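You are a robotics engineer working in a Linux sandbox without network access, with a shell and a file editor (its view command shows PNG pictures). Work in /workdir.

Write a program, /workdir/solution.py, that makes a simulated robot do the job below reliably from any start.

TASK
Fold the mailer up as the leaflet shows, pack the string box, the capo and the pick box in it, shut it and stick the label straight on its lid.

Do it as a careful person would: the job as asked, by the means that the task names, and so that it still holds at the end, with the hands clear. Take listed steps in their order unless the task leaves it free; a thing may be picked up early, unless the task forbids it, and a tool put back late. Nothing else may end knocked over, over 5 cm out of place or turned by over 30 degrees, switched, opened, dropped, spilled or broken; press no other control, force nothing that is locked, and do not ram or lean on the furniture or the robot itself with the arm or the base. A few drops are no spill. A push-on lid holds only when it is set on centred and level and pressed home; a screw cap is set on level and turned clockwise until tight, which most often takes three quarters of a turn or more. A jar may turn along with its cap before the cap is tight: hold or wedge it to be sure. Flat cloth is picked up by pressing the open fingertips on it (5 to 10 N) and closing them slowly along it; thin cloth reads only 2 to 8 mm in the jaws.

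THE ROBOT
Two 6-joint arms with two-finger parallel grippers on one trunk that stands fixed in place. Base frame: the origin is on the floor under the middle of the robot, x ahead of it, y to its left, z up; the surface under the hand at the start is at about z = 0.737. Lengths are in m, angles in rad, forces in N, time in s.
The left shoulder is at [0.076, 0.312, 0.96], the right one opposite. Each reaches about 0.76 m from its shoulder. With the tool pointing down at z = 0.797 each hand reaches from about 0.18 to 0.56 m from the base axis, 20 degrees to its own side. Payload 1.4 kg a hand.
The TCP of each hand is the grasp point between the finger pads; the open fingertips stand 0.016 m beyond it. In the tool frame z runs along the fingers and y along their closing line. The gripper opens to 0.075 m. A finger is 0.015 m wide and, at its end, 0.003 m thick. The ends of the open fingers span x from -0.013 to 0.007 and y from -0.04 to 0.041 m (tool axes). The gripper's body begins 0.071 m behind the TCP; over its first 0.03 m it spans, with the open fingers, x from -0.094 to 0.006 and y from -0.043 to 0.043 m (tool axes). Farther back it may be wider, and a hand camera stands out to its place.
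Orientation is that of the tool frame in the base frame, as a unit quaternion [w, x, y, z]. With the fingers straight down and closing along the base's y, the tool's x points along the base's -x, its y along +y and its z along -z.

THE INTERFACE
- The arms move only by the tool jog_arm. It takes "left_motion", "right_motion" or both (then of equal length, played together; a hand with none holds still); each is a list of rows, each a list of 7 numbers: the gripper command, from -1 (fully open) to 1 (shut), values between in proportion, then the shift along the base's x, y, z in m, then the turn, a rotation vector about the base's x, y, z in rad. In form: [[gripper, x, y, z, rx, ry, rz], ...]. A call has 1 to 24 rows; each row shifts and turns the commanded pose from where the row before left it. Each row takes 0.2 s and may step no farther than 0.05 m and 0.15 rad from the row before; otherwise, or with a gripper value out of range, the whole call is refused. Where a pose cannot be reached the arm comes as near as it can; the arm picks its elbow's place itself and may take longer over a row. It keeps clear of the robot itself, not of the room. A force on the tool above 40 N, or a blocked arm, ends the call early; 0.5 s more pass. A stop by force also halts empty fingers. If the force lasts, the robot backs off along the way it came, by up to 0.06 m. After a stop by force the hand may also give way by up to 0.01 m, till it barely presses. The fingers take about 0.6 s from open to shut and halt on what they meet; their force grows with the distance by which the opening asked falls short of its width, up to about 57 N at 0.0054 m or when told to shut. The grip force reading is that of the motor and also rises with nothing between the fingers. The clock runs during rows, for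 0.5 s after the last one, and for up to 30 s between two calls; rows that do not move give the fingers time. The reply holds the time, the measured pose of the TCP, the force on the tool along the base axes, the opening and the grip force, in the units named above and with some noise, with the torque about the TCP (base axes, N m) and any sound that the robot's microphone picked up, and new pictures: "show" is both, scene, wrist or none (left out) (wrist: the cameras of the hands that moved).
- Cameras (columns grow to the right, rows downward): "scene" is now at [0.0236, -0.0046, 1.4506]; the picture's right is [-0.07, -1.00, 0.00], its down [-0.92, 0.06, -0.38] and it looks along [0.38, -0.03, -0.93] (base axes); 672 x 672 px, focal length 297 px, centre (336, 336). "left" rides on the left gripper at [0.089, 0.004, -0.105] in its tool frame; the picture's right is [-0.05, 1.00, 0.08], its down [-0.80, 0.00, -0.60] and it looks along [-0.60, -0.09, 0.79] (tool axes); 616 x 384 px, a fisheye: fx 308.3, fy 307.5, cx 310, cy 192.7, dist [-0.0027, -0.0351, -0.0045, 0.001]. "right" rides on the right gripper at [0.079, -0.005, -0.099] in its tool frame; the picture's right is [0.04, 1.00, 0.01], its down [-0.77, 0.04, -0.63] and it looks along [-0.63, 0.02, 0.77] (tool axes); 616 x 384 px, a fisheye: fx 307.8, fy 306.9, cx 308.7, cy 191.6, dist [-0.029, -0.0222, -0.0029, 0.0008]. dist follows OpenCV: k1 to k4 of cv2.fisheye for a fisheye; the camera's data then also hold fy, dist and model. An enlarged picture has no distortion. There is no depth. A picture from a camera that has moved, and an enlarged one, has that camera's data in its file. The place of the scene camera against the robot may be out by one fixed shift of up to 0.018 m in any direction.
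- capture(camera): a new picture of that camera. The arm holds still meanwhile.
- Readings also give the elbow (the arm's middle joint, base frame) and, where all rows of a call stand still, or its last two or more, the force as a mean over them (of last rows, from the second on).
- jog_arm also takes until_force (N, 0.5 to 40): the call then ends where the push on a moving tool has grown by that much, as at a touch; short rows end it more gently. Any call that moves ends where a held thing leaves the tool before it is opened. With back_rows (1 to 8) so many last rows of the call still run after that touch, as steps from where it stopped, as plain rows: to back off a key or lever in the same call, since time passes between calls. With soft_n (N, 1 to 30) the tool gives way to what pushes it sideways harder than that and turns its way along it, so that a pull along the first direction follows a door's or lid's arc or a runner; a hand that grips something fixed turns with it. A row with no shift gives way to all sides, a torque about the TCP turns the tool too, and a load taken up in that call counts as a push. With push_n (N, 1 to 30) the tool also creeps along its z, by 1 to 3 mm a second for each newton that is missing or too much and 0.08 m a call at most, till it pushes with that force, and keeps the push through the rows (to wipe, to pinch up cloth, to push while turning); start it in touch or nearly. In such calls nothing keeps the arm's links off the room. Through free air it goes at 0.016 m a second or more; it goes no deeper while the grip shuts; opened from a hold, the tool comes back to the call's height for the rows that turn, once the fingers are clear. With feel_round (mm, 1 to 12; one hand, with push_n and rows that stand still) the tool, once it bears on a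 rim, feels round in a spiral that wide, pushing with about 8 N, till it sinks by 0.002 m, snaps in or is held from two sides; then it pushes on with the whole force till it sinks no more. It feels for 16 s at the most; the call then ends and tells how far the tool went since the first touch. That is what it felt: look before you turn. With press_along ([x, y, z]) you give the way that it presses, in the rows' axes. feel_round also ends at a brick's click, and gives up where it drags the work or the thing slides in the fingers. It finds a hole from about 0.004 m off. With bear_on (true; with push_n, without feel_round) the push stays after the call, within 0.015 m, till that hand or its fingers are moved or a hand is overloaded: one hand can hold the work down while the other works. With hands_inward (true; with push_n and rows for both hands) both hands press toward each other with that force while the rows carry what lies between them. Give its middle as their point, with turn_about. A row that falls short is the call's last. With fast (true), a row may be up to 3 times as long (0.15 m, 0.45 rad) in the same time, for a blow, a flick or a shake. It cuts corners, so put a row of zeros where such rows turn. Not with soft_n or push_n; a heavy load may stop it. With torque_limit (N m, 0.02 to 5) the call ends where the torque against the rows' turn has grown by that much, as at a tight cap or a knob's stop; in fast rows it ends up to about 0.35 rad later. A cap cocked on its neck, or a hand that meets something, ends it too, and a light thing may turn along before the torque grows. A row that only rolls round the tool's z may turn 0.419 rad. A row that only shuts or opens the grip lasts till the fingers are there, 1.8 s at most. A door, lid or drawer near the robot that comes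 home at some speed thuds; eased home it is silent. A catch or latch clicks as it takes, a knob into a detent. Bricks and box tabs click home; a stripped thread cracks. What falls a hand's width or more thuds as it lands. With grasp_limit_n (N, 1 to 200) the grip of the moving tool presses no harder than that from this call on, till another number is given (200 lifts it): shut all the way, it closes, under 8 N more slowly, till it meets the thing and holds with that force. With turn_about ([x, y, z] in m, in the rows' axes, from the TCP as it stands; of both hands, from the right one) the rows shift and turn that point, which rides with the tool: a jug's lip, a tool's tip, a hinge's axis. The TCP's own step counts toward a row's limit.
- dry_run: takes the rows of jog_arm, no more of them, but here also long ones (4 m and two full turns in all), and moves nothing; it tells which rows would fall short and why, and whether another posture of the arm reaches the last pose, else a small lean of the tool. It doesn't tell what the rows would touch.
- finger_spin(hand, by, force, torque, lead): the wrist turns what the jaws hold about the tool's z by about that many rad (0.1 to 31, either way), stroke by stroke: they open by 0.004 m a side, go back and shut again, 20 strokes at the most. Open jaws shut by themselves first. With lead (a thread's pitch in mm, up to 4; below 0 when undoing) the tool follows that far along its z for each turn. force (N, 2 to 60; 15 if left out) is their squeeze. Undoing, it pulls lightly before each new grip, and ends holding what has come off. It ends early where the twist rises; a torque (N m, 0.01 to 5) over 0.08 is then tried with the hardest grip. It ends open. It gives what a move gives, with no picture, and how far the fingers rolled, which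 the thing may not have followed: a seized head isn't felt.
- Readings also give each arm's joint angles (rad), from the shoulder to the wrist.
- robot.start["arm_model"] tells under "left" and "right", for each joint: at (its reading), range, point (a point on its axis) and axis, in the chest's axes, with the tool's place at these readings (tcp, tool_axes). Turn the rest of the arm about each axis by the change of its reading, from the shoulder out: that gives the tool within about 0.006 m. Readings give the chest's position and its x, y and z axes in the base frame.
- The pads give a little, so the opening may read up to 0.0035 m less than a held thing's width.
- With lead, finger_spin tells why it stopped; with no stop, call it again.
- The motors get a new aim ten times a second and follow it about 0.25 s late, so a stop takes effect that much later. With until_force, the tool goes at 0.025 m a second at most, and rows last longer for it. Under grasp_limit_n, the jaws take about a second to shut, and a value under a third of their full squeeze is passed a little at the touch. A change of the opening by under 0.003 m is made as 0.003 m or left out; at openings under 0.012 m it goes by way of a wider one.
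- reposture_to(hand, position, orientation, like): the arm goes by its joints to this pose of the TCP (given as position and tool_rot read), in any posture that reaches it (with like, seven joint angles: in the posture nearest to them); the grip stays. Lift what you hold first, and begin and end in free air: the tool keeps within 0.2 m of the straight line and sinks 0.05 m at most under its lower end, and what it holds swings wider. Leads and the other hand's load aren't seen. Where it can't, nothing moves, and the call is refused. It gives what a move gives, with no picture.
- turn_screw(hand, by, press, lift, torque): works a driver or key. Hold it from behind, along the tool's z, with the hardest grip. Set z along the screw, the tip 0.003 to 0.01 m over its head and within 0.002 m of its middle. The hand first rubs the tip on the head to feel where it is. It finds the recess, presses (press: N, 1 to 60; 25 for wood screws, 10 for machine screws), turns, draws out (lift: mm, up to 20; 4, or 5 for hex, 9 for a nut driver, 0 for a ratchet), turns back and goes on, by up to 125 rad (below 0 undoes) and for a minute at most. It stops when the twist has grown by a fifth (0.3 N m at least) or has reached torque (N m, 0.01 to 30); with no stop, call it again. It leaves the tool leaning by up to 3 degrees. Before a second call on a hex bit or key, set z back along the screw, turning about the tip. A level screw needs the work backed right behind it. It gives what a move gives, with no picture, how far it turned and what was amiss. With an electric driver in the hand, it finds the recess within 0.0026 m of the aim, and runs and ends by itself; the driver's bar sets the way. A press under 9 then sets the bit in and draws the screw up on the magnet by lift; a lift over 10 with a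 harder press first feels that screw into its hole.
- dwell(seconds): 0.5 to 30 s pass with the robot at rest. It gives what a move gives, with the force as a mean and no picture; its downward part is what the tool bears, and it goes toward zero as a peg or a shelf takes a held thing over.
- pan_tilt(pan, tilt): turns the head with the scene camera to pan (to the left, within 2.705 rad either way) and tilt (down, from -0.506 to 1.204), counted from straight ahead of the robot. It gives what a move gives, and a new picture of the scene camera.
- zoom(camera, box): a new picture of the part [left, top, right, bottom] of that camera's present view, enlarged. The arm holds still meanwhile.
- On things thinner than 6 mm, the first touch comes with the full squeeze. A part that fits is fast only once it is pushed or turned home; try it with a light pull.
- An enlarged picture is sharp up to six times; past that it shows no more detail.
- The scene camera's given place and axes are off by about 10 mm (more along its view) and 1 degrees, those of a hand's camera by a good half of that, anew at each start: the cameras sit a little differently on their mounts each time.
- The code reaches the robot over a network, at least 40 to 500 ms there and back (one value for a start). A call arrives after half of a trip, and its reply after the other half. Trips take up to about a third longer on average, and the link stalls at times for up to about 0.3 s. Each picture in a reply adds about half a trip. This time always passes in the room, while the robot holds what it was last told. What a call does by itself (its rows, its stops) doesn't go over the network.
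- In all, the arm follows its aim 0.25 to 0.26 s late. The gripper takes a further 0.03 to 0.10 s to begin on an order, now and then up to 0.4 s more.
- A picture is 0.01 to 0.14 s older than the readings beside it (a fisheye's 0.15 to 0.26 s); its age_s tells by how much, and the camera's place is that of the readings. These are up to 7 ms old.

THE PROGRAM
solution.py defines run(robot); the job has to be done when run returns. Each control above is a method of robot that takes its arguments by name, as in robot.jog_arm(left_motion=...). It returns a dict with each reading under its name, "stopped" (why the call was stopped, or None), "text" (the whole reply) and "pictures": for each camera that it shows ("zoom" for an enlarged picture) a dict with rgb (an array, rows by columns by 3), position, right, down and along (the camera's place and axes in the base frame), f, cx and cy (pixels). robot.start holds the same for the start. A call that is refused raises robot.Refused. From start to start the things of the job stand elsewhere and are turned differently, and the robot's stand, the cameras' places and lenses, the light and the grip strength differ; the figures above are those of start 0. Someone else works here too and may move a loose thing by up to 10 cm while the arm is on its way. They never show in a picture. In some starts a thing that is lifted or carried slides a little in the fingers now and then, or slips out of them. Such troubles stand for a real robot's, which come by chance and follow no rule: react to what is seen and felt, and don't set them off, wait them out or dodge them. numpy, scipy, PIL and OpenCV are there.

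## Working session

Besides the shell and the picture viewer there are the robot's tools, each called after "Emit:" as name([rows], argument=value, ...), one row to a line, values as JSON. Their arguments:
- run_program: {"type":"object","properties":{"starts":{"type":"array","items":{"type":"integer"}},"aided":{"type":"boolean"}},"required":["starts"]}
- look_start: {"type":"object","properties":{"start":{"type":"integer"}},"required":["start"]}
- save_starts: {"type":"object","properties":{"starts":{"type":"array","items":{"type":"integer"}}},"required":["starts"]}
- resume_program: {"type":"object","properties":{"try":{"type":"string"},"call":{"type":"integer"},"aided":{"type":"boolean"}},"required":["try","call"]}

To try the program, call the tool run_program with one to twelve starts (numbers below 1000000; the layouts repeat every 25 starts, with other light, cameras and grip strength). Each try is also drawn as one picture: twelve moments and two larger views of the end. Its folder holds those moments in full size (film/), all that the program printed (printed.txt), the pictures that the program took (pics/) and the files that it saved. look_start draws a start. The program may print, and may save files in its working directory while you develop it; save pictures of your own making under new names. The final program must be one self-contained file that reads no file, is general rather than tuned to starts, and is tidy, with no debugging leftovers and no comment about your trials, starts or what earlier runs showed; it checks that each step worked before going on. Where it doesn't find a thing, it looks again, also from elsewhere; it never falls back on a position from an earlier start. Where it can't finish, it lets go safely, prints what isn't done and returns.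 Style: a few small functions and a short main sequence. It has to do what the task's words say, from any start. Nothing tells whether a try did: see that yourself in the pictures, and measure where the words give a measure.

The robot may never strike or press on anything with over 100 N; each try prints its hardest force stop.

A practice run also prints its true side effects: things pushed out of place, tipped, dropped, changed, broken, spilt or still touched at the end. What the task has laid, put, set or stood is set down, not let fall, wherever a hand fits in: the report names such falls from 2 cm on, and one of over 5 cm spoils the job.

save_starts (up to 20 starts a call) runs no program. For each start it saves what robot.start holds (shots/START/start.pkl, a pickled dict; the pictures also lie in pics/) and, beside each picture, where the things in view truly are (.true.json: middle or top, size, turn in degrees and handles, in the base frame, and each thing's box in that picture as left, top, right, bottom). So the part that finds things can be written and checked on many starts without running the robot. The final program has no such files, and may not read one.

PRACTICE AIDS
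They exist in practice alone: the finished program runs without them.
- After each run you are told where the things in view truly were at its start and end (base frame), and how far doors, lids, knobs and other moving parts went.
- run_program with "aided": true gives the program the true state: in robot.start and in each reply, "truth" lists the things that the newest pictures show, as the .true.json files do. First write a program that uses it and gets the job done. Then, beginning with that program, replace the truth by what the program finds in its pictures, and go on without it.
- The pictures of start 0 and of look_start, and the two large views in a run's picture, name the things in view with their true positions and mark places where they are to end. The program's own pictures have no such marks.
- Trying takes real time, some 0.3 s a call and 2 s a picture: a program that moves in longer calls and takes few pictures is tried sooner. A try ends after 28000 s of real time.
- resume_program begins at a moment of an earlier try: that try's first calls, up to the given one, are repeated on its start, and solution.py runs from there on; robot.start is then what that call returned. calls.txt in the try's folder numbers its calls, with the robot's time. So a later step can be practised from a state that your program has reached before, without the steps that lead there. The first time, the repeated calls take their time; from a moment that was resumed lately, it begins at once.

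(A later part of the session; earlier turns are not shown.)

```bash
cd /workdir; cat src/e_rig.py
```

```text
# ---------------------------------------------------------------- moving

OPEN = 0.075


class Pose(NamedTuple):
    """A waypoint: the point between the fingertips, the tool's axes, the opening and the force to press with."""
    p: np.ndarray
    R: np.ndarray
    gap: float = 0.0
    force: np.ndarray = np.zeros(3)

    def toward(self, other, share):
        return Pose(self.p + (other.p - self.p) * share, rot(rotvec(other.R @ self.R.T) * share) @ self.R,
                    other.gap, self.force + (other.force - self.force) * share)

    def moved(self, by=0.0, **changes):
        return self._replace(p=self.p + by, **changes)

    def eased(self, by=0.0, **changes):
        """The pose without its force."""
        return self.moved(by, force=np.zeros(3), **changes)

    def back(self, distance, **changes):
        """The pose drawn back along the fingers."""
        return self.eased(-distance * self.R[:, 2], **changes)

    def carried(self, R, t):
        return Pose(R @ self.p + t, R @ self.R, self.gap, R @ self.force)


class Way(list):
    """Waypoints in named stretches."""

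    def __init__(self, **stretches):
        super().__init__(pose for stretch in stretches.values() for pose in stretch)
        vars(self).update(stretches)

    def carried(self, R, t):
        return Way(**{name: [pose.carried(R, t) for pose in stretch] for name, stretch in vars(self).items()})


class Block(NamedTuple):
    middle: np.ndarray
    axes: np.ndarray
    half: np.ndarray

    def distance(self, points):
        beyond = np.abs((points - self.middle) @ self.axes) - self.half
        return np.linalg.norm(np.maximum(beyond, 0), axis=-1) + np.minimum(beyond.max(-1), 0)


class Rig:
    """The robot, moved by true fingertip poses."""

    sounds = ""

    def __init__(self, robot):
        self.robot, self.now = robot, dict(robot.start)
        self.arms = {h: Arm(self.now, h) for h in HANDS}
        self.world = World(self.arms)
        self.sent = {h: read_pose(self.now, h) for h in HANDS}      # the command, as the readings would give it
        self.goal = {h: Pose(*self.sent[h], OPEN) for h in HANDS}   # where the fingertips are meant to be
        self.obstacles = {"robot": Block(A([0, 0, 0.868]), np.eye(3), A([0.185, 0.5, 0.035]))}
        self.table = Block(np.zeros(3), np.eye(3), A([2, 2, 2]))    # the space over the table, until its edge is seen
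        self.trim = {h: np.zeros(3) for h in HANDS}                 # what is added to make up for friction
        self.exits = {}                                             # the ways by which hands let go of what they hold
        self.doubts = []                                            # places where a thing was not seen past the arms

    def call(self, control, **arguments):
        self.now.update(getattr(self.robot, control)(**arguments))
        self.sounds += "".join(re.findall(r"heard:.*", self.now["text"]))
        return self.now

    def heard(self, sound):
        """How often this was heard since the last asking."""
        count, self.sounds = self.sounds.count(sound), ""
        return count

    def gap(self, hand):
        return self.now[hand + "_finger_gap"]

    def joints(self, hand):
        return A(self.now[hand + "_joint angles"])[JOINTS]

    def pose(self, hand):
        self.world.reset(self.world.PLAY[hand], 0, 0)
        return self.world.true_pose(hand, self.joints(hand), *read_pose(self.now, hand))

    def command_for(self, hand, pose):
        """The command that brings the fingertips to a true pose and makes them press as wanted."""
        arm, q = self.arms[hand], self.world.joints_for(hand, pose.p, pose.R, pose.force)
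        q -= arm.sag(q)
        if arm.slack(q) < -0.03:
            raise Trouble(f"the {hand} hand cannot reach {np.round(pose.p, 3).tolist()}")
        return arm.forward(np.clip(q, arm.range[:, 0] + 0.01, arm.range[:, 1] - 0.01))[:2]

    def interpolate(self, ways, step, turn, last):
        """Cut the hands' ways into steps that they take together."""
        steps = {h: [] for h in ways}
        for k in range(max(map(len, ways.values()))):
            to = {h: way[min(k, len(way) - 1)] for h, way in ways.items()}
            n = max(max((np.linalg.norm(to[h].p - last[h].p) + 0.002 * np.linalg.norm(to[h].force - last[h].force)) / step,
                        np.linalg.norm(rotvec(to[h].R @ last[h].R.T)) / turn, k == 0 or to[h].gap != last[h].gap) for h in ways)
            for h in ways:
                steps[h] += [last[h].toward(to[h], s) for s in np.linspace(0, 1, int(np.ceil(n - 1e-3)) + 1)[1:]]
            last = to
        return steps

    def rows(self, hand, poses):
        """The rows that take a hand's command through these poses."""
        rows = []
        for pose, (p1, R1) in [(pose, self.command_for(hand, pose.moved(self.trim[hand]))) for pose in poses]:
            p0, R0 = self.sent[hand]
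            shift, spin = p1 - R1 @ TIP - (p0 - R0 @ TIP), rotvec(R1 @ R0.T)
            shift, spin = shift / max(1, np.linalg.norm(shift) / 0.0499), spin / max(1, np.linalg.norm(spin) / 0.1499)
            self.sent[hand], self.goal[hand] = (p0 - R0 @ TIP + shift + rot(spin) @ R0 @ TIP, rot(spin) @ R0), pose
            rows.append([float(n) for n in (1 - 2 * pose.gap / OPEN, *shift, *spin)])
        return rows

    def move(self, ways, step=0.035, turn=0.13, wait=0, **options):
        """Take the hands along their waypoints. A stop takes both hands' commands back to where they are."""
        steps = {h: way + way[-1:] * wait for h, way in self.interpolate(ways, step, turn, self.goal).items()}
        while any(steps.values()):
            self.call("jog_arm", **{h + "_motion": self.rows(h, way[:24]) for h, way in steps.items()}, **options)
            done, stopped = 24, self.now["stopped"]
            if stopped or "out of reach" in self.now["text"]:
                meant = dict(self.goal)
                for h in HANDS:
                    if stopped or h + " hand out of reach" in self.now["text"]:
                        self.sent[h], self.goal[h] = read_pose(self.now, h), Pose(*self.pose(h), meant[h].gap)
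                        self.trim[h] = np.zeros(3)
                slip = re.search(r"row (\d+).*left the tool", stopped or "")
                if not slip:
                    raise Trouble("an arm was stopped on its way")
                done = int(slip[1])
                self.move({h: [steps[h][done - 1] if h in steps else meant[h]] for h in HANDS}, step=0.015)
            steps = {h: way[done:] for h, way in steps.items()}

    def push(self, hand, way, **options):
        """Move a hand that pushes the card, while the hand that holds the card down pushes back."""
        hold = self.goal[OTHER[hand]]
        self.move({hand: way, OTHER[hand]: [hold.moved(force=hold.force * UP - 0.8 * pose.force * LEVEL) for pose in way]}, **options)

    def settle(self, *hands, within=0.0015, most=0.008):
        """Make up for the joints' friction; a hand that presses down keeps its height."""
        for _ in range(4):
            miss = {h: (self.goal[h].p - self.pose(h)[0]) * (LEVEL if self.goal[h].force.any() else 1) for h in hands}
            miss = {h: m for h, m in miss.items() if np.linalg.norm(m) > within}
            if not miss:
                return
            for h in miss:
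                self.trim[h] = np.clip(self.trim[h] + miss[h], -most, most)
            self.move({h: [self.goal[h]] for h in miss})

    def track(self, hand, way, stride=0.014, most=0.03):
        """Push card along waypoints, making up for what the hand stays behind, while the other hand holds against it."""
        other, path = OTHER[hand], self.interpolate({hand: way}, stride / 8, 0.035, self.goal)[hand]
        places, (p0, R0) = A([pose.p for pose in path]), self.pose(other)
        reached, stalls, drift = 0, 0, np.zeros(3)
        while reached < len(path) - 2 and stalls < 4:
            aim = min(reached + 8, len(path) - 1)
            self.push(hand, [path[aim].moved(drift)], step=stride / 1.5)
            p1, R1 = self.pose(other)
            drift = (p1 - p0 + np.cross(rotvec(R1 @ R0.T) * UP, places[aim] - p0) * (self.gap(other) > 0.001)) * LEVEL
            trim = self.trim[hand] + 0.8 * (self.goal[hand].p - self.pose(hand)[0])
            self.trim[hand] = trim / max(1, np.linalg.norm(trim) / most)
            misses = np.linalg.norm(places[reached:aim + 1] + drift - self.pose(hand)[0], axis=1)
            gain = (misses - 1e-4 * np.arange(len(misses))).argmin()
            reached, stalls = reached + gain, 0 if gain else stalls + 1
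            self.watch(hand, drift)
        self.world.x[self.world.BOX][:3] += (self.pose(other)[0] - p0) * LEVEL

    def watch(self, hand, drift):
        pass

    def room(self, points):
        return np.min([block.distance(points) for block in self.obstacles.values()], 0)

    def rate(self, hand, options, card, tips=False):
        """Costs and ball centres of a hand's options (dislike, waypoints), leaving the other arm out."""
        arm, first = self.arms[hand], 0 if tips else 2
        p, R, gap, force = (A([[pose[k] for pose in way] for _, way in options]) for k in range(4))
        q, sent = arm.inverse(p, R), self.world.joints_for(hand, p, R, force)
        slack, centres = np.minimum(arm.slack(q), arm.slack(sent)).min(1), arm.balls(q, gap)
        lowest = (R[:, :, 2] @ HAND_CORNERS.T + gap[..., None] * (R[:, :, 2] @ CORNER_SPREAD.T)).min(2) + p[..., 2]
        support = np.where(force[..., 2] < -1, -self.table.distance(p), 1)
        room = np.min([2 * (lowest - self.at(0, 0, 4)[2]), (self.room(centres) - RADII).min(2), support], (0, 2))
        cost, fit = np.full(len(options), np.inf), (slack > 0.01) & (room > -0.003)
        near = (cKDTree(card).query(centres[fit, :, first:], distance_upper_bound=0.06)[0] - RADII[first:]).min(2)
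        cost[fit] = short(near, 0.008, 0.005).sum(1)
        cost += A([o[0] for o in options]) + short(room, 0.02, 0.006) + short(slack, 0.2, 0.07)
        return cost, np.stack([centres, arm.balls(sent, gap)], 2)

    def weigh(self, plans, tips=False, least=np.inf):
        """The least cost of the hands' plans (options, card to keep clear of) together, and the ways that have it."""
        plans, rated, ways = {**plans, **{h: ([(0, [self.goal[h]])], None) for h in HANDS if h not in plans}}, [], None
        for hand, (options, card) in plans.items():
            cost, balls = self.rate(hand, options, [-UP] if card is None else card, tips)
            rated.append((hand, np.zeros(1) if card is None else cost, balls))
            if rated[-1][1].min() >= least:
                return np.inf, None
        (one, cost1, balls1), (two, cost2, balls2) = sorted(rated, key=lambda r: len(r[1]))
        for i in np.argsort(cost1)[:30]:
            for rivals in np.array_split(np.argsort(cost2), 1 + len(cost2) // 100):
                rivals = rivals[cost1[i] + cost2[rivals] < least]
                if not len(rivals):
                    break
                apart = distance_apart(balls1[i], balls2[rivals])
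                cost = np.where(apart > -0.003, cost1[i] + cost2[rivals] + short(apart, 0.04, 0.006), np.inf)
                if cost.min() < least:
                    least, ways = cost.min(), {one: plans[one][0][i][1], two: plans[two][0][rivals[cost.argmin()]][1]}
        return (least, ways) if ways else (np.inf, None)

    def best(self, plans, tips=False):
        ways = self.weigh(plans, tips)[1]
        if not ways:
            raise Trouble("the arms have no room for a move")
        return {h: ways[h] for h in plans}

    def travel(self, targets):
        """Take the hands to these poses through free air."""
        def ways(hand):
            arm, a, b = self.arms[hand], self.goal[hand], targets[hand]
            q0, q1 = arm.inverse(a.p, a.R), arm.inverse(b.p, b.R)
            line = q0 + np.outer([0, 0, 0.15, 0.3, 0.5, 0.7, 0.85, 1, 1], q1 - q0)
            for lift, aside, fold_in in product((0, 0.07, 0.15, 0.25, 0.4, 0.6), (0, 0.15, 0.35), (0, 0.5, 1)):
                detour = A([-aside, -lift * (1 + fold_in), lift * fold_in * 1.2, 0, 0, 0])
                q = np.clip(line + np.outer([0.5, *[1] * 7, 0.5], detour),
                            np.minimum(line, arm.range[:, 0] + 0.15), np.maximum(line, arm.range[:, 1] - 0.15))
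                yield 4 * np.abs(detour).sum(), [*map(Pose, *arm.forward(q)[:2], [a.gap] * 2 + [b.gap] * 7), b]
        moving = [h for h in targets if not np.allclose(targets[h].p, self.goal[h].p)]
        if moving:
            self.trim.update({h: np.zeros(3) for h in moving})
            self.move(self.best({h: (list(ways(h)), self.world.card()) for h in moving}, tips=True), step=0.045, turn=0.145)

    def parked(self, hand, swing=0.9):
        """A pose out of the head's sight of the table, turned as near to this far outward as there is room."""
        options = [(3 * abs(angle - swing), [Pose(self.arms[hand].points[0] * LEVEL + turn @ [0.235, 0, 0.95], turn @ DOWN, OPEN)])
                   for angle in np.arange(-0.7, 1.3, 0.1) for turn in [rot(-UP * SIDE[hand] * angle)]]
        return options[self.rate(hand, options, [-UP])[0].argmin()][1][0]

    def park(self, swing=0.9):
        self.travel({h: self.parked(h, swing) for h in HANDS})

    def view(self, name):
        self.call("dwell", seconds=0.5)
        return self.world.aim(View(self.call("capture", camera=name)["pictures"][name], name, self.now, self.arms))

    def close_view(self, centre, half):
        """An enlarged picture of the scene around a point."""
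        head = self.head
        head.p, head.R = head.told
        uv, size = head.project(centre), head.f[0] * half / ((centre - head.p) @ head.R[:, 2])
        corner = np.clip(uv - size, 0, A(head.rgb.shape[1::-1]) - 1 - 2 * size).astype(int)
        box = [int(n) for n in (*corner, *(corner + int(2 * size)))]
        return self.world.aim(View(self.call("zoom", camera="scene", box=box)["pictures"]["zoom"], "scene", self.now, self.arms))

    def turn_head(self, pan, tilt):
        self.head = View(self.call("pan_tilt", pan=pan, tilt=tilt)["pictures"]["scene"], "scene", self.now, self.arms)
        return self.head

    # Places and ways in the mailer's frame (mm, degrees).

    def at(self, u, v, w=0):
        R, t = self.world.box()
        return t + R @ A([u, v, w]) / 1000

    def way(self, u, v, w=0):
        return self.world.box()[0] @ unit([u, v, w])

    def local(self, p):
        R, t = self.world.box()
        return (p - t) @ R * 1000
```

```bash
cd /workdir; cat src/f_find.py src/g_hold.py
```

```text
# ---------------------------------------------------------------- finding things

TABLE = 0.74        # the table's height, to within 0.015 m
LABEL_HEIGHT = 0.0744
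# The things to pack: size, and weights of log red, green and blue whose least sum marks the colour.
ITEMS = {"string box": ((0.086, 0.043, 0.020), [(1, -1, 0), (0.6, 0, -0.6)]),
         "pick box": ((0.055, 0.038, 0.020), [(-1, 1, 0), (0, 1, -1)]),
         "capo": ((0.070, 0.040, 0.022), [(-1, 0, 1), (0, -1, 1)])}
NAME_FIELD = A([0.885, 0.455])      # the share of their length and width that the white field on top takes up


def rectangle(length, width, n=8):
    """Points along a rectangle's sides and their outward normals."""
    s = (np.arange(n) + 0.5) / n - 0.5
    rows = A([(length * (a / 2 + b * t), width * (b / 2 + a * t), 0, a, b, 0) for a, b in ((1, 0), (0, 1), (-1, 0), (0, -1)) for t in s])
    return rows[:, :3], rows[:, 3:]


def search_outline(view, image, outline, near, within, yaws, step=0.005):
    """Score, place and yaw where a level outline, within (x, y) of a point, best matches steps down in an image."""
    grid = np.stack(np.meshgrid(np.arange(-0.1, 1.2, step), np.arange(-0.9, 1.1, step), near[2:], indexing="ij"), -1)[:, :, 0]
    uv = view.project(grid)
    slope = np.stack(np.gradient(cv2.GaussianBlur(sample(image, uv), (0, 0), 1.2)), -1) * view.sees(uv)[..., None]
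    slope = (slope / (np.linalg.norm(slope, axis=-1, keepdims=True) + 0.03)).astype(np.float32)
    allowed = (np.abs(grid - near)[..., :2] < within).all(-1)
    n, found = int(np.linalg.norm(outline[0], axis=1).max() / step) + 1, []
    for yaw in yaws:
        points, normals = (a @ rot(UP * yaw).T[:, :2] for a in outline)
        kernel = np.zeros((2 * n + 1, 2 * n + 1, 2), np.float32)
        np.add.at(kernel, tuple((np.round(points / step).astype(int) + n).T), -normals / len(points))
        score = sum(cv2.filter2D(slope[..., k], -1, kernel[..., k]) for k in (0, 1)) * allowed
        found.append((score.max(), grid.reshape(-1, 3)[score.argmax()], yaw))
    return max(found, key=lambda f: f[0])


def find_rectangles(view, image, size, centre, far):
    """The level rectangles of about this size, around centre and at its height, that are bright in an image; the plainest first."""
    step = max(far / 400, size[1] / 100)
    grid = centre + np.stack(np.meshgrid(*[np.arange(-far, far, step)] * 2, 0), -1)[:, :, 0]
    uv, found = view.project(grid), []
    plan = np.where(view.sees(uv), sample(image, uv), image.min())
    for level in np.arange(np.percentile(image, 20), plan.max(), 0.03):
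        for outline in cv2.findContours((plan > level).astype(np.uint8), cv2.RETR_LIST, cv2.CHAIN_APPROX_SIMPLE)[0]:
            if not 0.7 < -cv2.contourArea(outline, True) * step ** 2 / np.prod(size) < 1.5:
                continue
            corner = outline.min((0, 1)) - 1
            solid = cv2.fillPoly(np.zeros(np.ptp(outline, (0, 1))[::-1] + 3, np.uint8), [outline - corner], 1)
            solid = np.argwhere(cv2.morphologyEx(solid, cv2.MORPH_OPEN, disc(size[1] / 4 / step)).T) + corner
            (x, y), (a, b), yaw = cv2.minAreaRect(solid if len(solid) else corner[None])
            sides = A([max(a, b), min(a, b), 0]) * step
            if np.abs(sides[:2] / size - 1).max() < 0.17 and len(solid) > 0.9 * (a + 0.5) * (b + 0.5):
                found.append(Block(grid[0, 0] + [x * step, y * step, 0], rot(UP * rad((yaw + 90 * (a >= b)) % 180 - 90)), sides / 2))
    groups = {tuple(k for k, b in enumerate(found) if np.linalg.norm(b.middle - a.middle) < size[1] / 2) for a in found}
    return [found[group[len(group) // 2]] for group in sorted(groups, key=len, reverse=True) if len(group) > 2]


def find_label(view, centre, far):
    return next(iter(find_rectangles(view, whiteness(view.rgb), (0.09, 0.06), centre + UP * LABEL_HEIGHT, far)), None)


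def find_item(name, view, centre, far):
    """Find a box by the white field on its top and the colour of its rim."""
    (*size, height), weights = ITEMS[name]
    colour, found = (np.log(view.rgb + 8.0) @ A(weights).T).min(2), [(0, None)]
    fields = find_rectangles(view, whiteness(view.rgb), size * NAME_FIELD, centre + UP * (height + 0.004), far)
    for (middle, axes, half), side in product(fields, (1, -1)):
        half = A([*half[:2] / NAME_FIELD, height / 2])
        middle = middle + axes @ (half * [0, 0.3 * side, -1])
        rim, out = (a @ axes.T for a in rectangle(*2 * half[:2] - 0.004))
        rim += middle - np.outer(np.sign(((view.p - middle - rim) * out).sum(1)), UP * half[2])
        tints = sample(colour, view.project(rim))
        if np.percentile(tints, 75) > 0.2:
            found.append((tints.mean(), Block(middle, axes, half)))
    return max(found, key=lambda f: f[0])[1]


def locate(rig, name, near):
    """Find a thing with the head's camera: first near a place, then all over the table, with the arms here and there."""
    find, table = find_label if name == "label" else partial(find_item, name), rig.at(0, 0) * UP
    spots = sorted(([0.52, y, 0] for y in (0.65, 0.35, 0.05, -0.25, -0.55)), key=lambda spot: abs(spot[1] - near[1]))
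    for swing, count in ((0.9, 2), (-0.4, 5), (0.9, 5), (0.3, 5)):
        rig.park(swing)
        for centre in A([near * LEVEL] + spots[:count]) + table:
            found = find(rig.close_view(centre, 0.25), centre, 0.27)
            if found:
                return found
    raise Trouble(f"the {name} is not to be seen")


def find_border(view, image, length, near, within, yaws):
    """The space beyond the line across the table, near a point, at which an image steps up."""
    line = np.outer(np.linspace(-0.5, 0.5, 41), [0, length, 0])
    _, middle, yaw = search_outline(view, image, (line, 0 * line + [-1, 0, 0]), near, within, yaws)
    return Block(middle + rot(UP * yaw) @ [0.5, 0, 0], rot(UP * yaw), A([0.5, length, 0.3]))


def note_label(rig, label):
    rig.obstacles["label"] = label
    rig.obstacles["feeder"] = Block(label.middle + label.axes @ [0.038, 0, -0.037], label.axes, A([0.06, 0.061, 0.037]))
    rig.obstacles["room"] = Block(label.middle + label.axes @ [0, -0.74, 0], label.axes, A([1, 0.5, 0.23]))


def survey(rig):
    """Find what stands on the table, and its front edge."""
    things, middle = rig.obstacles, rig.at(0, 0)
    note_label(rig, locate(rig, "label", middle + [0.09, -0.31, 0]))
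    near = middle + [0.05, 0.33, 0]
    for name in ITEMS:
        things[name] = locate(rig, name, near)
        near = things[name].middle * LEVEL + middle * UP
    view, row = rig.close_view(near, 0.25), things["pick box"].middle - things["string box"].middle
    trays = [tray for tray in find_rectangles(view, brownness(view.rgb), (0.28, 0.17), near + UP * 0.005, 0.25) if tray.distance(near) < 0.02]
    tray = trays[0] if trays else Block(near, frame(UP, x=row), A([0.15, 0.095, 0]))
    things["tray"] = tray._replace(half=tray.half + UP * 0.005)
    view, ahead = rig.close_view(middle + [0.1, 0, 0], 0.5), things["label"].axes[:, 0]
    yaws = np.arcsin(ahead[1]) + rad(np.arange(-6, 7, 1.5))
    rig.table = find_border(view, -brownness(view.rgb), 0.8, middle - [0.17, 0, 0], (0.11, 0.01), yaws)
    things["leaflet"] = find_border(view, whiteness(view.rgb), 0.36, rig.table.middle, (0.04, 0.08), yaws)


def find_blank(rig):
    """Lay the cut pattern on the blank in the head's pictures."""
    world, cut = rig.world, ~EDGE_CREASE & ~EDGE_SLIT & (EDGE_PANEL > 0)
    outline = EDGE_POINT[cut], np.cross(EDGE_WAY[cut], UP)
    for swing in (0.9, 0.9, 0.3):
        view = rig.turn_head(0, 1.15)
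        _, middle, yaw = search_outline(view, brownness(view.rgb), outline, A([0.47, 0, TABLE]), (0.28, 0.45), rad(np.arange(-270, 90, 3)))
        world.reset(world.BOX, [*middle, 0, 0, yaw], [0.03, 0.03, 0.012, 0, 0, 0.06])
        rig.obstacles.setdefault("room", Block(middle - [0, 0.98, 0], np.eye(3), A([1, 0.5, 0.3])))
        rig.park(swing)
        if world.see(rig.close_view(rig.at(0, 60), 0.29), WIDE):
            return
    raise Trouble("the flat mailer is not to be seen")


def calibrate(rig, hand):
    """Show the blank to a hand's camera from many sides, to learn where that hand truly is."""
    world, arm, poses = rig.world, rig.arms[hand], []
    for (u, v), (tilt, R) in product(((-50, 0), (50, 0), (0, 60), (0, 130)), LEANS):
        sight = R @ [-0.089, 0, 0.121]
        if tilt < 50 and sight[2] < -0.09:
            poses.append(Pose(rig.at(u, v) + sight * 0.09 / sight[2], R, OPEN))
    cost, balls = rig.rate(hand, [(0, [pose]) for pose in poses], world.card())
    poses = [pose for pose, c, room in zip(poses, cost, rig.room(balls) - RADII) if c < 0.5 and room.min() > 0.05]
    joints = A([arm.inverse(pose.p, pose.R) for pose in poses]) * [1.5, 1, 1, 1, 1.5, 0.7]
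    visited, views = [np.linalg.norm(joints - joints.mean(0), axis=1).argmin()], []
    while len(views) < 8 and len(visited) < 14:
        rig.travel({hand: poses[visited[-1]], OTHER[hand]: rig.parked(OTHER[hand])})
        view = rig.view(hand)
        if world.see(view, WIDE, world.search_turn(view)):
            views.append(view)
        apart = np.linalg.norm(joints[:, None] - joints[visited], axis=2)
        visited.append((apart.min(1) - 0.25 * apart[:, -1]).argmax())
    return len(views) > 5 and world.see_fingertips(views)


def get_bearings(rig):
    """Find everything and learn the errors of the arms and cameras, over again if the blank does not stay where it was."""
    for _ in range(3):
        rig.world = World(rig.arms)
        find_blank(rig)
        survey(rig)
        if all(calibrate(rig, hand) for hand in HANDS):
            rig.park()
            if rig.world.see(rig.close_view(rig.at(0, 60), 0.29)):
                rig.world.reset(slice(None), rig.world.x, 0)
                return survey(rig)
    raise Trouble("the cameras do not agree on where the blank lies")


def look(rig, *searches):
    """Find the mailer again with the head's camera. Each search holds, for some creases, the angles to choose from."""
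    world = rig.world
    worked = (world.x[world.FOLDS] > rad(25)) | (A(CREASES) == "lid") & (world.angle("back") > 25)
    world.reset(world.FOLDS, world.x[world.FOLDS], rad(1.5) * worked)
    before = world.x.copy(), world.P.copy()
    for far, turn in ((0.024, 7.5), (0.12, 30)):
        view = rig.close_view(rig.at(0, 50, 30), 0.25 + far)
        world.expect(30, **{name: np.mean(angles) for choices in searches for name, angles in choices.items()})
        world.search_box(view, far, turn)
        for choices in searches:
            world.search_folds(view, choices)
        if world.see(view):
            return
        world.x, world.P = (a.copy() for a in before)
    raise Trouble("the mailer is not to be made out")
# ---------------------------------------------------------------- holding and moving the mailer

END = {LEFT: "L", RIGHT: "R"}
PLACES = A(list(product(np.arange(0.33, 0.52, 0.02), np.arange(-0.26, 0.27, 0.02), rad(np.arange(-130, -49, 8)))))
# Places (x, y, yaw) where the arms best reach the work.
FOR_WALLS, FOR_SIDES, FOR_LID = A([0.455, -0.02, -1.34]), A([0.435, 0, -1.54]), A([0.4, 0, -1.57])


class Hinge(NamedTuple):
    """Places and tool axes about a point of a crease (mm, degrees; at 0 its panel lies along flat)."""
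    point: np.ndarray
    axis: np.ndarray
    flat: np.ndarray

    def along(self, angle):
        return rot(self.axis * rad(angle)) @ self.flat

    def at(self, radius, angle, ahead=0.0):
        return self.point + (self.along(angle) * radius + self.along(angle + 90) * ahead) / 1000

    def next(self, radius, angle):
        """The crease at the far edge of this one's panel."""
        return self._replace(point=self.at(radius, angle))

    def tool(self, angle, lean, camera):
        """The hand stands out at this angle, closes across the crease, leans along it and has its camera that way."""
        return frame(-self.along(angle) - self.axis * np.tan(rad(lean)), x=self.axis * camera)

    def pushing(self, length, angle, R, gap, overlap=0, force=0.0):
        """The pose in which one finger's pad, reaching that far over the panel's far edge, holds it at this angle."""
        z, y = R[:, 2], R[:, 1] * np.sign(np.cross(R[:, 1], R[:, 2]) @ self.axis)
        inward = z / np.linalg.norm(np.cross(z, self.axis)) if z @ self.along(angle + 90) < 0 else -self.along(angle)
        return Pose(self.at(length, angle, -CARD / 2) + inward * overlap / 1000 + y * gap / 2, R, gap, force * self.along(angle + 90))

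    def turned(self, pose, angle):
        R = rot(self.axis * rad(angle))
        return pose.carried(R, self.point - R @ self.point)


def crease(rig, name, place):
    """A panel's crease as it lies now, at this u or v of the pattern."""
    parent, (u, v), (a, b), _ = PANELS[name]
    R, t = rig.world.panels()[parent]
    return Hinge(t + R @ A([place if a else u, v if a else place, CARD / 2]) / 1000, R @ [a, b, 0], R @ [-b, a, 0])


def tilted(rig, toward, tilt, camera):
    """Tool axes for a hand that leans by tilt toward a way (u, v), with its camera toward a way (u, v)."""
    return frame(-rig.way(*toward) * np.sin(rad(tilt)) - UP * np.cos(rad(tilt)), x=rig.way(*camera))


def pressing(p, R, force):
    """Touch first and only then bear down, so that nothing slides."""
    return [Pose(p + 0.018 * UP, R), Pose(p - 0.003 * UP, R), Pose(p, R, 0.0, -force * UP)]


def pin_options(rig, spots, force, height=CARD):
    """Ways for a hand to hold the mailer down at one of these spots (dislike, u, v)."""
    return [(dislike + (tilt / 35) ** 2, Way(hold=pressing(p, R, force)))
            for dislike, u, v in spots for p in [rig.at(u, v, height)] for tilt, R in LEANS]


def wall_grip_options(rig, hand, force):
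    """Ways to grip a finished side wall and press it down, with a twist that keeps the mailer's far end on the table too."""
    s, options = SIDE[hand], []
    for place, lean, camera in product((-24, -10), (12, 20, 26), (s, -s)):
        outer = crease(rig, "outer" + END[hand], place)
        grip = Pose(outer.at(18, 90, 3.3), outer.tool(90, s * lean, camera))
        borne = Pose(grip.p, rot(rig.way(0, -s) * force * 0.005) @ grip.R, 0.0, -force * UP)
        options.append((abs(lean - 20) / 8 + (place + 24) / 20 + (camera != s), Way(hold=[grip.back(0.06, gap=0.04), grip.moved(gap=0.04), grip, borne])))
    return options


def take_hold(rig, ways):
    """Follow ways whose last two poses are the touch and the press."""
    rig.exits.update({h: way[-2::-1] for h, way in ways.items()})
    rig.move({h: way[:-2] for h, way in ways.items()}, step=0.02, grasp_limit_n=200)
    rig.settle(*ways, within=0.002)
    rig.move({h: way[-2:-1] for h, way in ways.items()}, step=0.008, wait=2)
    rig.move({h: way[-1:] for h, way in ways.items()}, step=0.01)


def let_go(rig):
    exits, rig.exits = rig.exits, {}
    if exits:
        rig.move({h: way[:1] for h, way in exits.items()}, step=0.015)
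        rig.trim.update({h: np.zeros(3) for h in exits})
        rig.move(exits, step=0.015)
    rig.park()


def crowding(rig, places):
    """For each of these places, the cost of the mailer coming near other things or the robot, or its floor near the table's edge."""
    now = rig.world.place()
    middles = places * LEVEL + rig.at(0, 0) * UP
    edges = (rig.world.edges()[0][::3] - rig.at(0, 0)) @ rot(UP * (now - places)) + middles[:, None]
    room = np.minimum(rig.room(edges), edges[..., 0] - 0.12).min(1)
    return short(room, 0.025, 0.008) + short(-rig.table.distance(middles), 0.09, 0.02)


def next_stop(rig, goal):
    """A place on the way to a goal that takes only a small turn."""
    now = rig.world.place()
    turn = (goal[2] - now[2] + np.pi) % (2 * np.pi) - np.pi
    hops = np.ceil(abs(turn) / 0.5)
    if hops < 2:
        return A([*goal[:2], now[2] + turn])
    stops = now + A([(x, y, turn / hops) for x, y in product(np.arange(-0.09, 0.1, 0.01), repeat=2)])
    cost = sum(crowding(rig, places) for places in (stops, (stops + now) / 2, stops + UP * turn / hops / 4))
    return stops[(cost + np.linalg.norm((stops - goal) * LEVEL, axis=1) / 0.03).argmin()]


def slide_options(rig, hand, motions):
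    """Ways for a hand to press on a level panel on its own side and take that along."""
    panels = rig.world.panels()
    spots = [("lid", 65, 140), ("lid", 65, 210)] if rig.world.angle("lid") > 80 else [
        ("floor", 55, 0), ("outer", 125, 0), ("front", 70, -88), ("back", 70, 88), ("lid", 40, 150)]
    for (name, u, v), end in product(spots, HANDS):
        R, t = panels.get(name + END[end]) or panels[name]
        spot = t + R @ flat([(SIDE[end] * u, v)])[0] + UP * CARD / 2000
        track = [turn @ spot + shift for turn, shift in motions]
        aside, drag = -SIDE[hand] * (motions[2][0] @ (spot - rig.at(0, 0)))[1], 2.5 * unit(track[-1] - spot + 1e-9) - 5 * UP
        for tilt, R in LEANS[::2] if abs(R[2, 2]) > 0.99 and aside > 0 else []:
            yield 5 - aside / 0.04 + (tilt / 25) ** 2, Way(
                hold=pressing(spot, R, 5), draw=[Pose(p, R, 0.0, drag) for p in track[1:]], leave=pressing(track[-1], R, 0)[1::-1])


def move_mailer(rig, goal):
    """Take the mailer over the table: by a finished side wall if it is open and has one, else under both hands."""
    world = rig.world
    motions = [motion(world.place(), place) for place in np.linspace(world.place(), goal, 5)]
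    if world.angle("outerL") > 80 > world.angle("lid"):
        plans = [{h: ([(dislike, Way(hold=way, draw=[way[-1].carried(*m) for m in motions[1:]], leave=way.carried(*motions[-1])[-2::-1]))
                       for dislike, way in wall_grip_options(rig, h, 0.5)], [-UP])} for h in HANDS if world.angle("outer" + END[h]) > 80]
        ways = rig.best(min(plans, key=lambda plan: rig.weigh(plan)[0]))
    else:
        ways = rig.best({h: (list(slide_options(rig, h, motions)), world.card()) for h in HANDS})
    rig.travel({h: way[0] for h, way in ways.items()})
    check_mailer(rig)
    take_hold(rig, {h: way.hold for h, way in ways.items()})
    rig.exits = {}
    rig.move({h: way.draw for h, way in ways.items()}, step=0.012, turn=0.08)
    rig.settle(*ways, within=0.004, most=0.025)
    world.x[world.PLACE], rig.exits = goal, {h: way.leave for h, way in ways.items()}
    let_go(rig)
    look(rig)


def make_room(rig, plans, wish):
    """The hands' ways for a step, after moving the mailer if they reach it much better elsewhere."""
    world, planned = rig.world, rig.world.place()

    def weigh(place, least=np.inf):
        R, t = motion(planned, place)
        return rig.weigh({h: ([(dislike, way.carried(R, t)) for dislike, way in options], card @ R.T + t)
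                          for h, (options, card) in plans.items()}, least=least)
    for bother in (6, 20, 60):
        (least, ways), goal = weigh(world.place()), None
        if least < bother:
            return ways
        dislikes = place_dislikes(rig, wish) + bother
        order = dislikes.copy()
        for _ in range(40):
            k = order.argmin()
            if order[k] >= least:
                break
            cost = dislikes[k] + weigh(PLACES[k], least - dislikes[k])[0]
            least, goal = (cost, PLACES[k]) if cost < least else (least, goal)
            order += 6 * np.exp(-(((PLACES - PLACES[k]) / [0.03, 0.045, 0.2]) ** 2).sum(1))
            order[k] = np.inf
        if goal is None:
            break
        shift_mailer(rig, goal)
    ways = weigh(world.place())[1]
    if not ways:
        raise Trouble("there is no room for the arms to do it")
    return ways


def place_dislikes(rig, wish):
    dislikes = crowding(rig, PLACES) + (((PLACES - wish) / [0.035, 0.1, 0.22]) ** 2).sum(1)
    return dislikes - dislikes.min()


def shift_mailer(rig, goal):
    for _ in range(10):
        stop = next_stop(rig, goal)
        move_mailer(rig, stop)
        if np.allclose(stop[:2], goal[:2]):
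            return
    raise Trouble("the mailer does not turn")


def make_sure(rig, seen, place):
    """Go on only if a thing is still seen in its place, or was found there again after the arms had hidden it."""
    if not seen and not any(np.linalg.norm(place - doubt) < 0.006 for doubt in rig.doubts):
        rig.doubts.append(place)
        raise Doubt("it is not seen where it was")


def check_mailer(rig):
    rig.world.loosen(0.001, 0.5)
    make_sure(rig, rig.world.see(rig.close_view(rig.at(0, 50, 30), 0.27), WIDE[3:]), rig.at(0, 0))


def set_to(rig, wish, hand, work, hold):
    """Bring a hand to the beginning of its work and let the other one hold the mailer. Both plans are (options, card to avoid)."""
    world, other = rig.world, OTHER[hand]
    ways = make_room(rig, {hand: (list(work[0]), work[1]), other: hold}, wish)
    planned = world.place()
    rig.travel({h: way[0] for h, way in ways.items()})
    check_mailer(rig)
    take_hold(rig, {other: ways[other].carried(*motion(planned, world.place()))})
    world.loosen(0.003, 1)
    world.see(rig.view(hand))
    return ways[hand].carried(*motion(planned, world.place()))


def draw_back(rig, hand):
    """Ease off and take a hand out of whatever it is in."""
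    rig.trim[hand] = np.zeros(3)
    pose = Pose(*rig.pose(hand), min(rig.gap(hand) + 0.015, OPEN))
    options = [(dislike, [pose.back(far).moved(UP * high)])
               for dislike, far, high in ((30, 0, 0.005), (0, 0.06, 0.01), (2, 0.03, 0.04), (4, 0, 0.06), (15, 0.025, 0.005))]
    rig.move({hand: [pose] + options[rig.rate(hand, options, rig.world.card())[0].argmin()][1]}, step=0.012)


def persist(rig, what, step, is_done, tries=4):
    """Take a step until it is seen to be done. Both are told how often it has been taken before."""
    rig.doubts, failures = [], 0
    while failures < tries and len(rig.doubts) < 12:
        try:
            step(failures)
        except Trouble as trouble:
            print(f"{what}: {trouble}")
            failures -= isinstance(trouble, Doubt)
            for hand in set(HANDS) - set(rig.exits):
                draw_back(rig, hand)
        let_go(rig)
        if is_done(max(failures, 0)):
            return
        failures += 1
    raise Trouble(f"{what} does not work")
```

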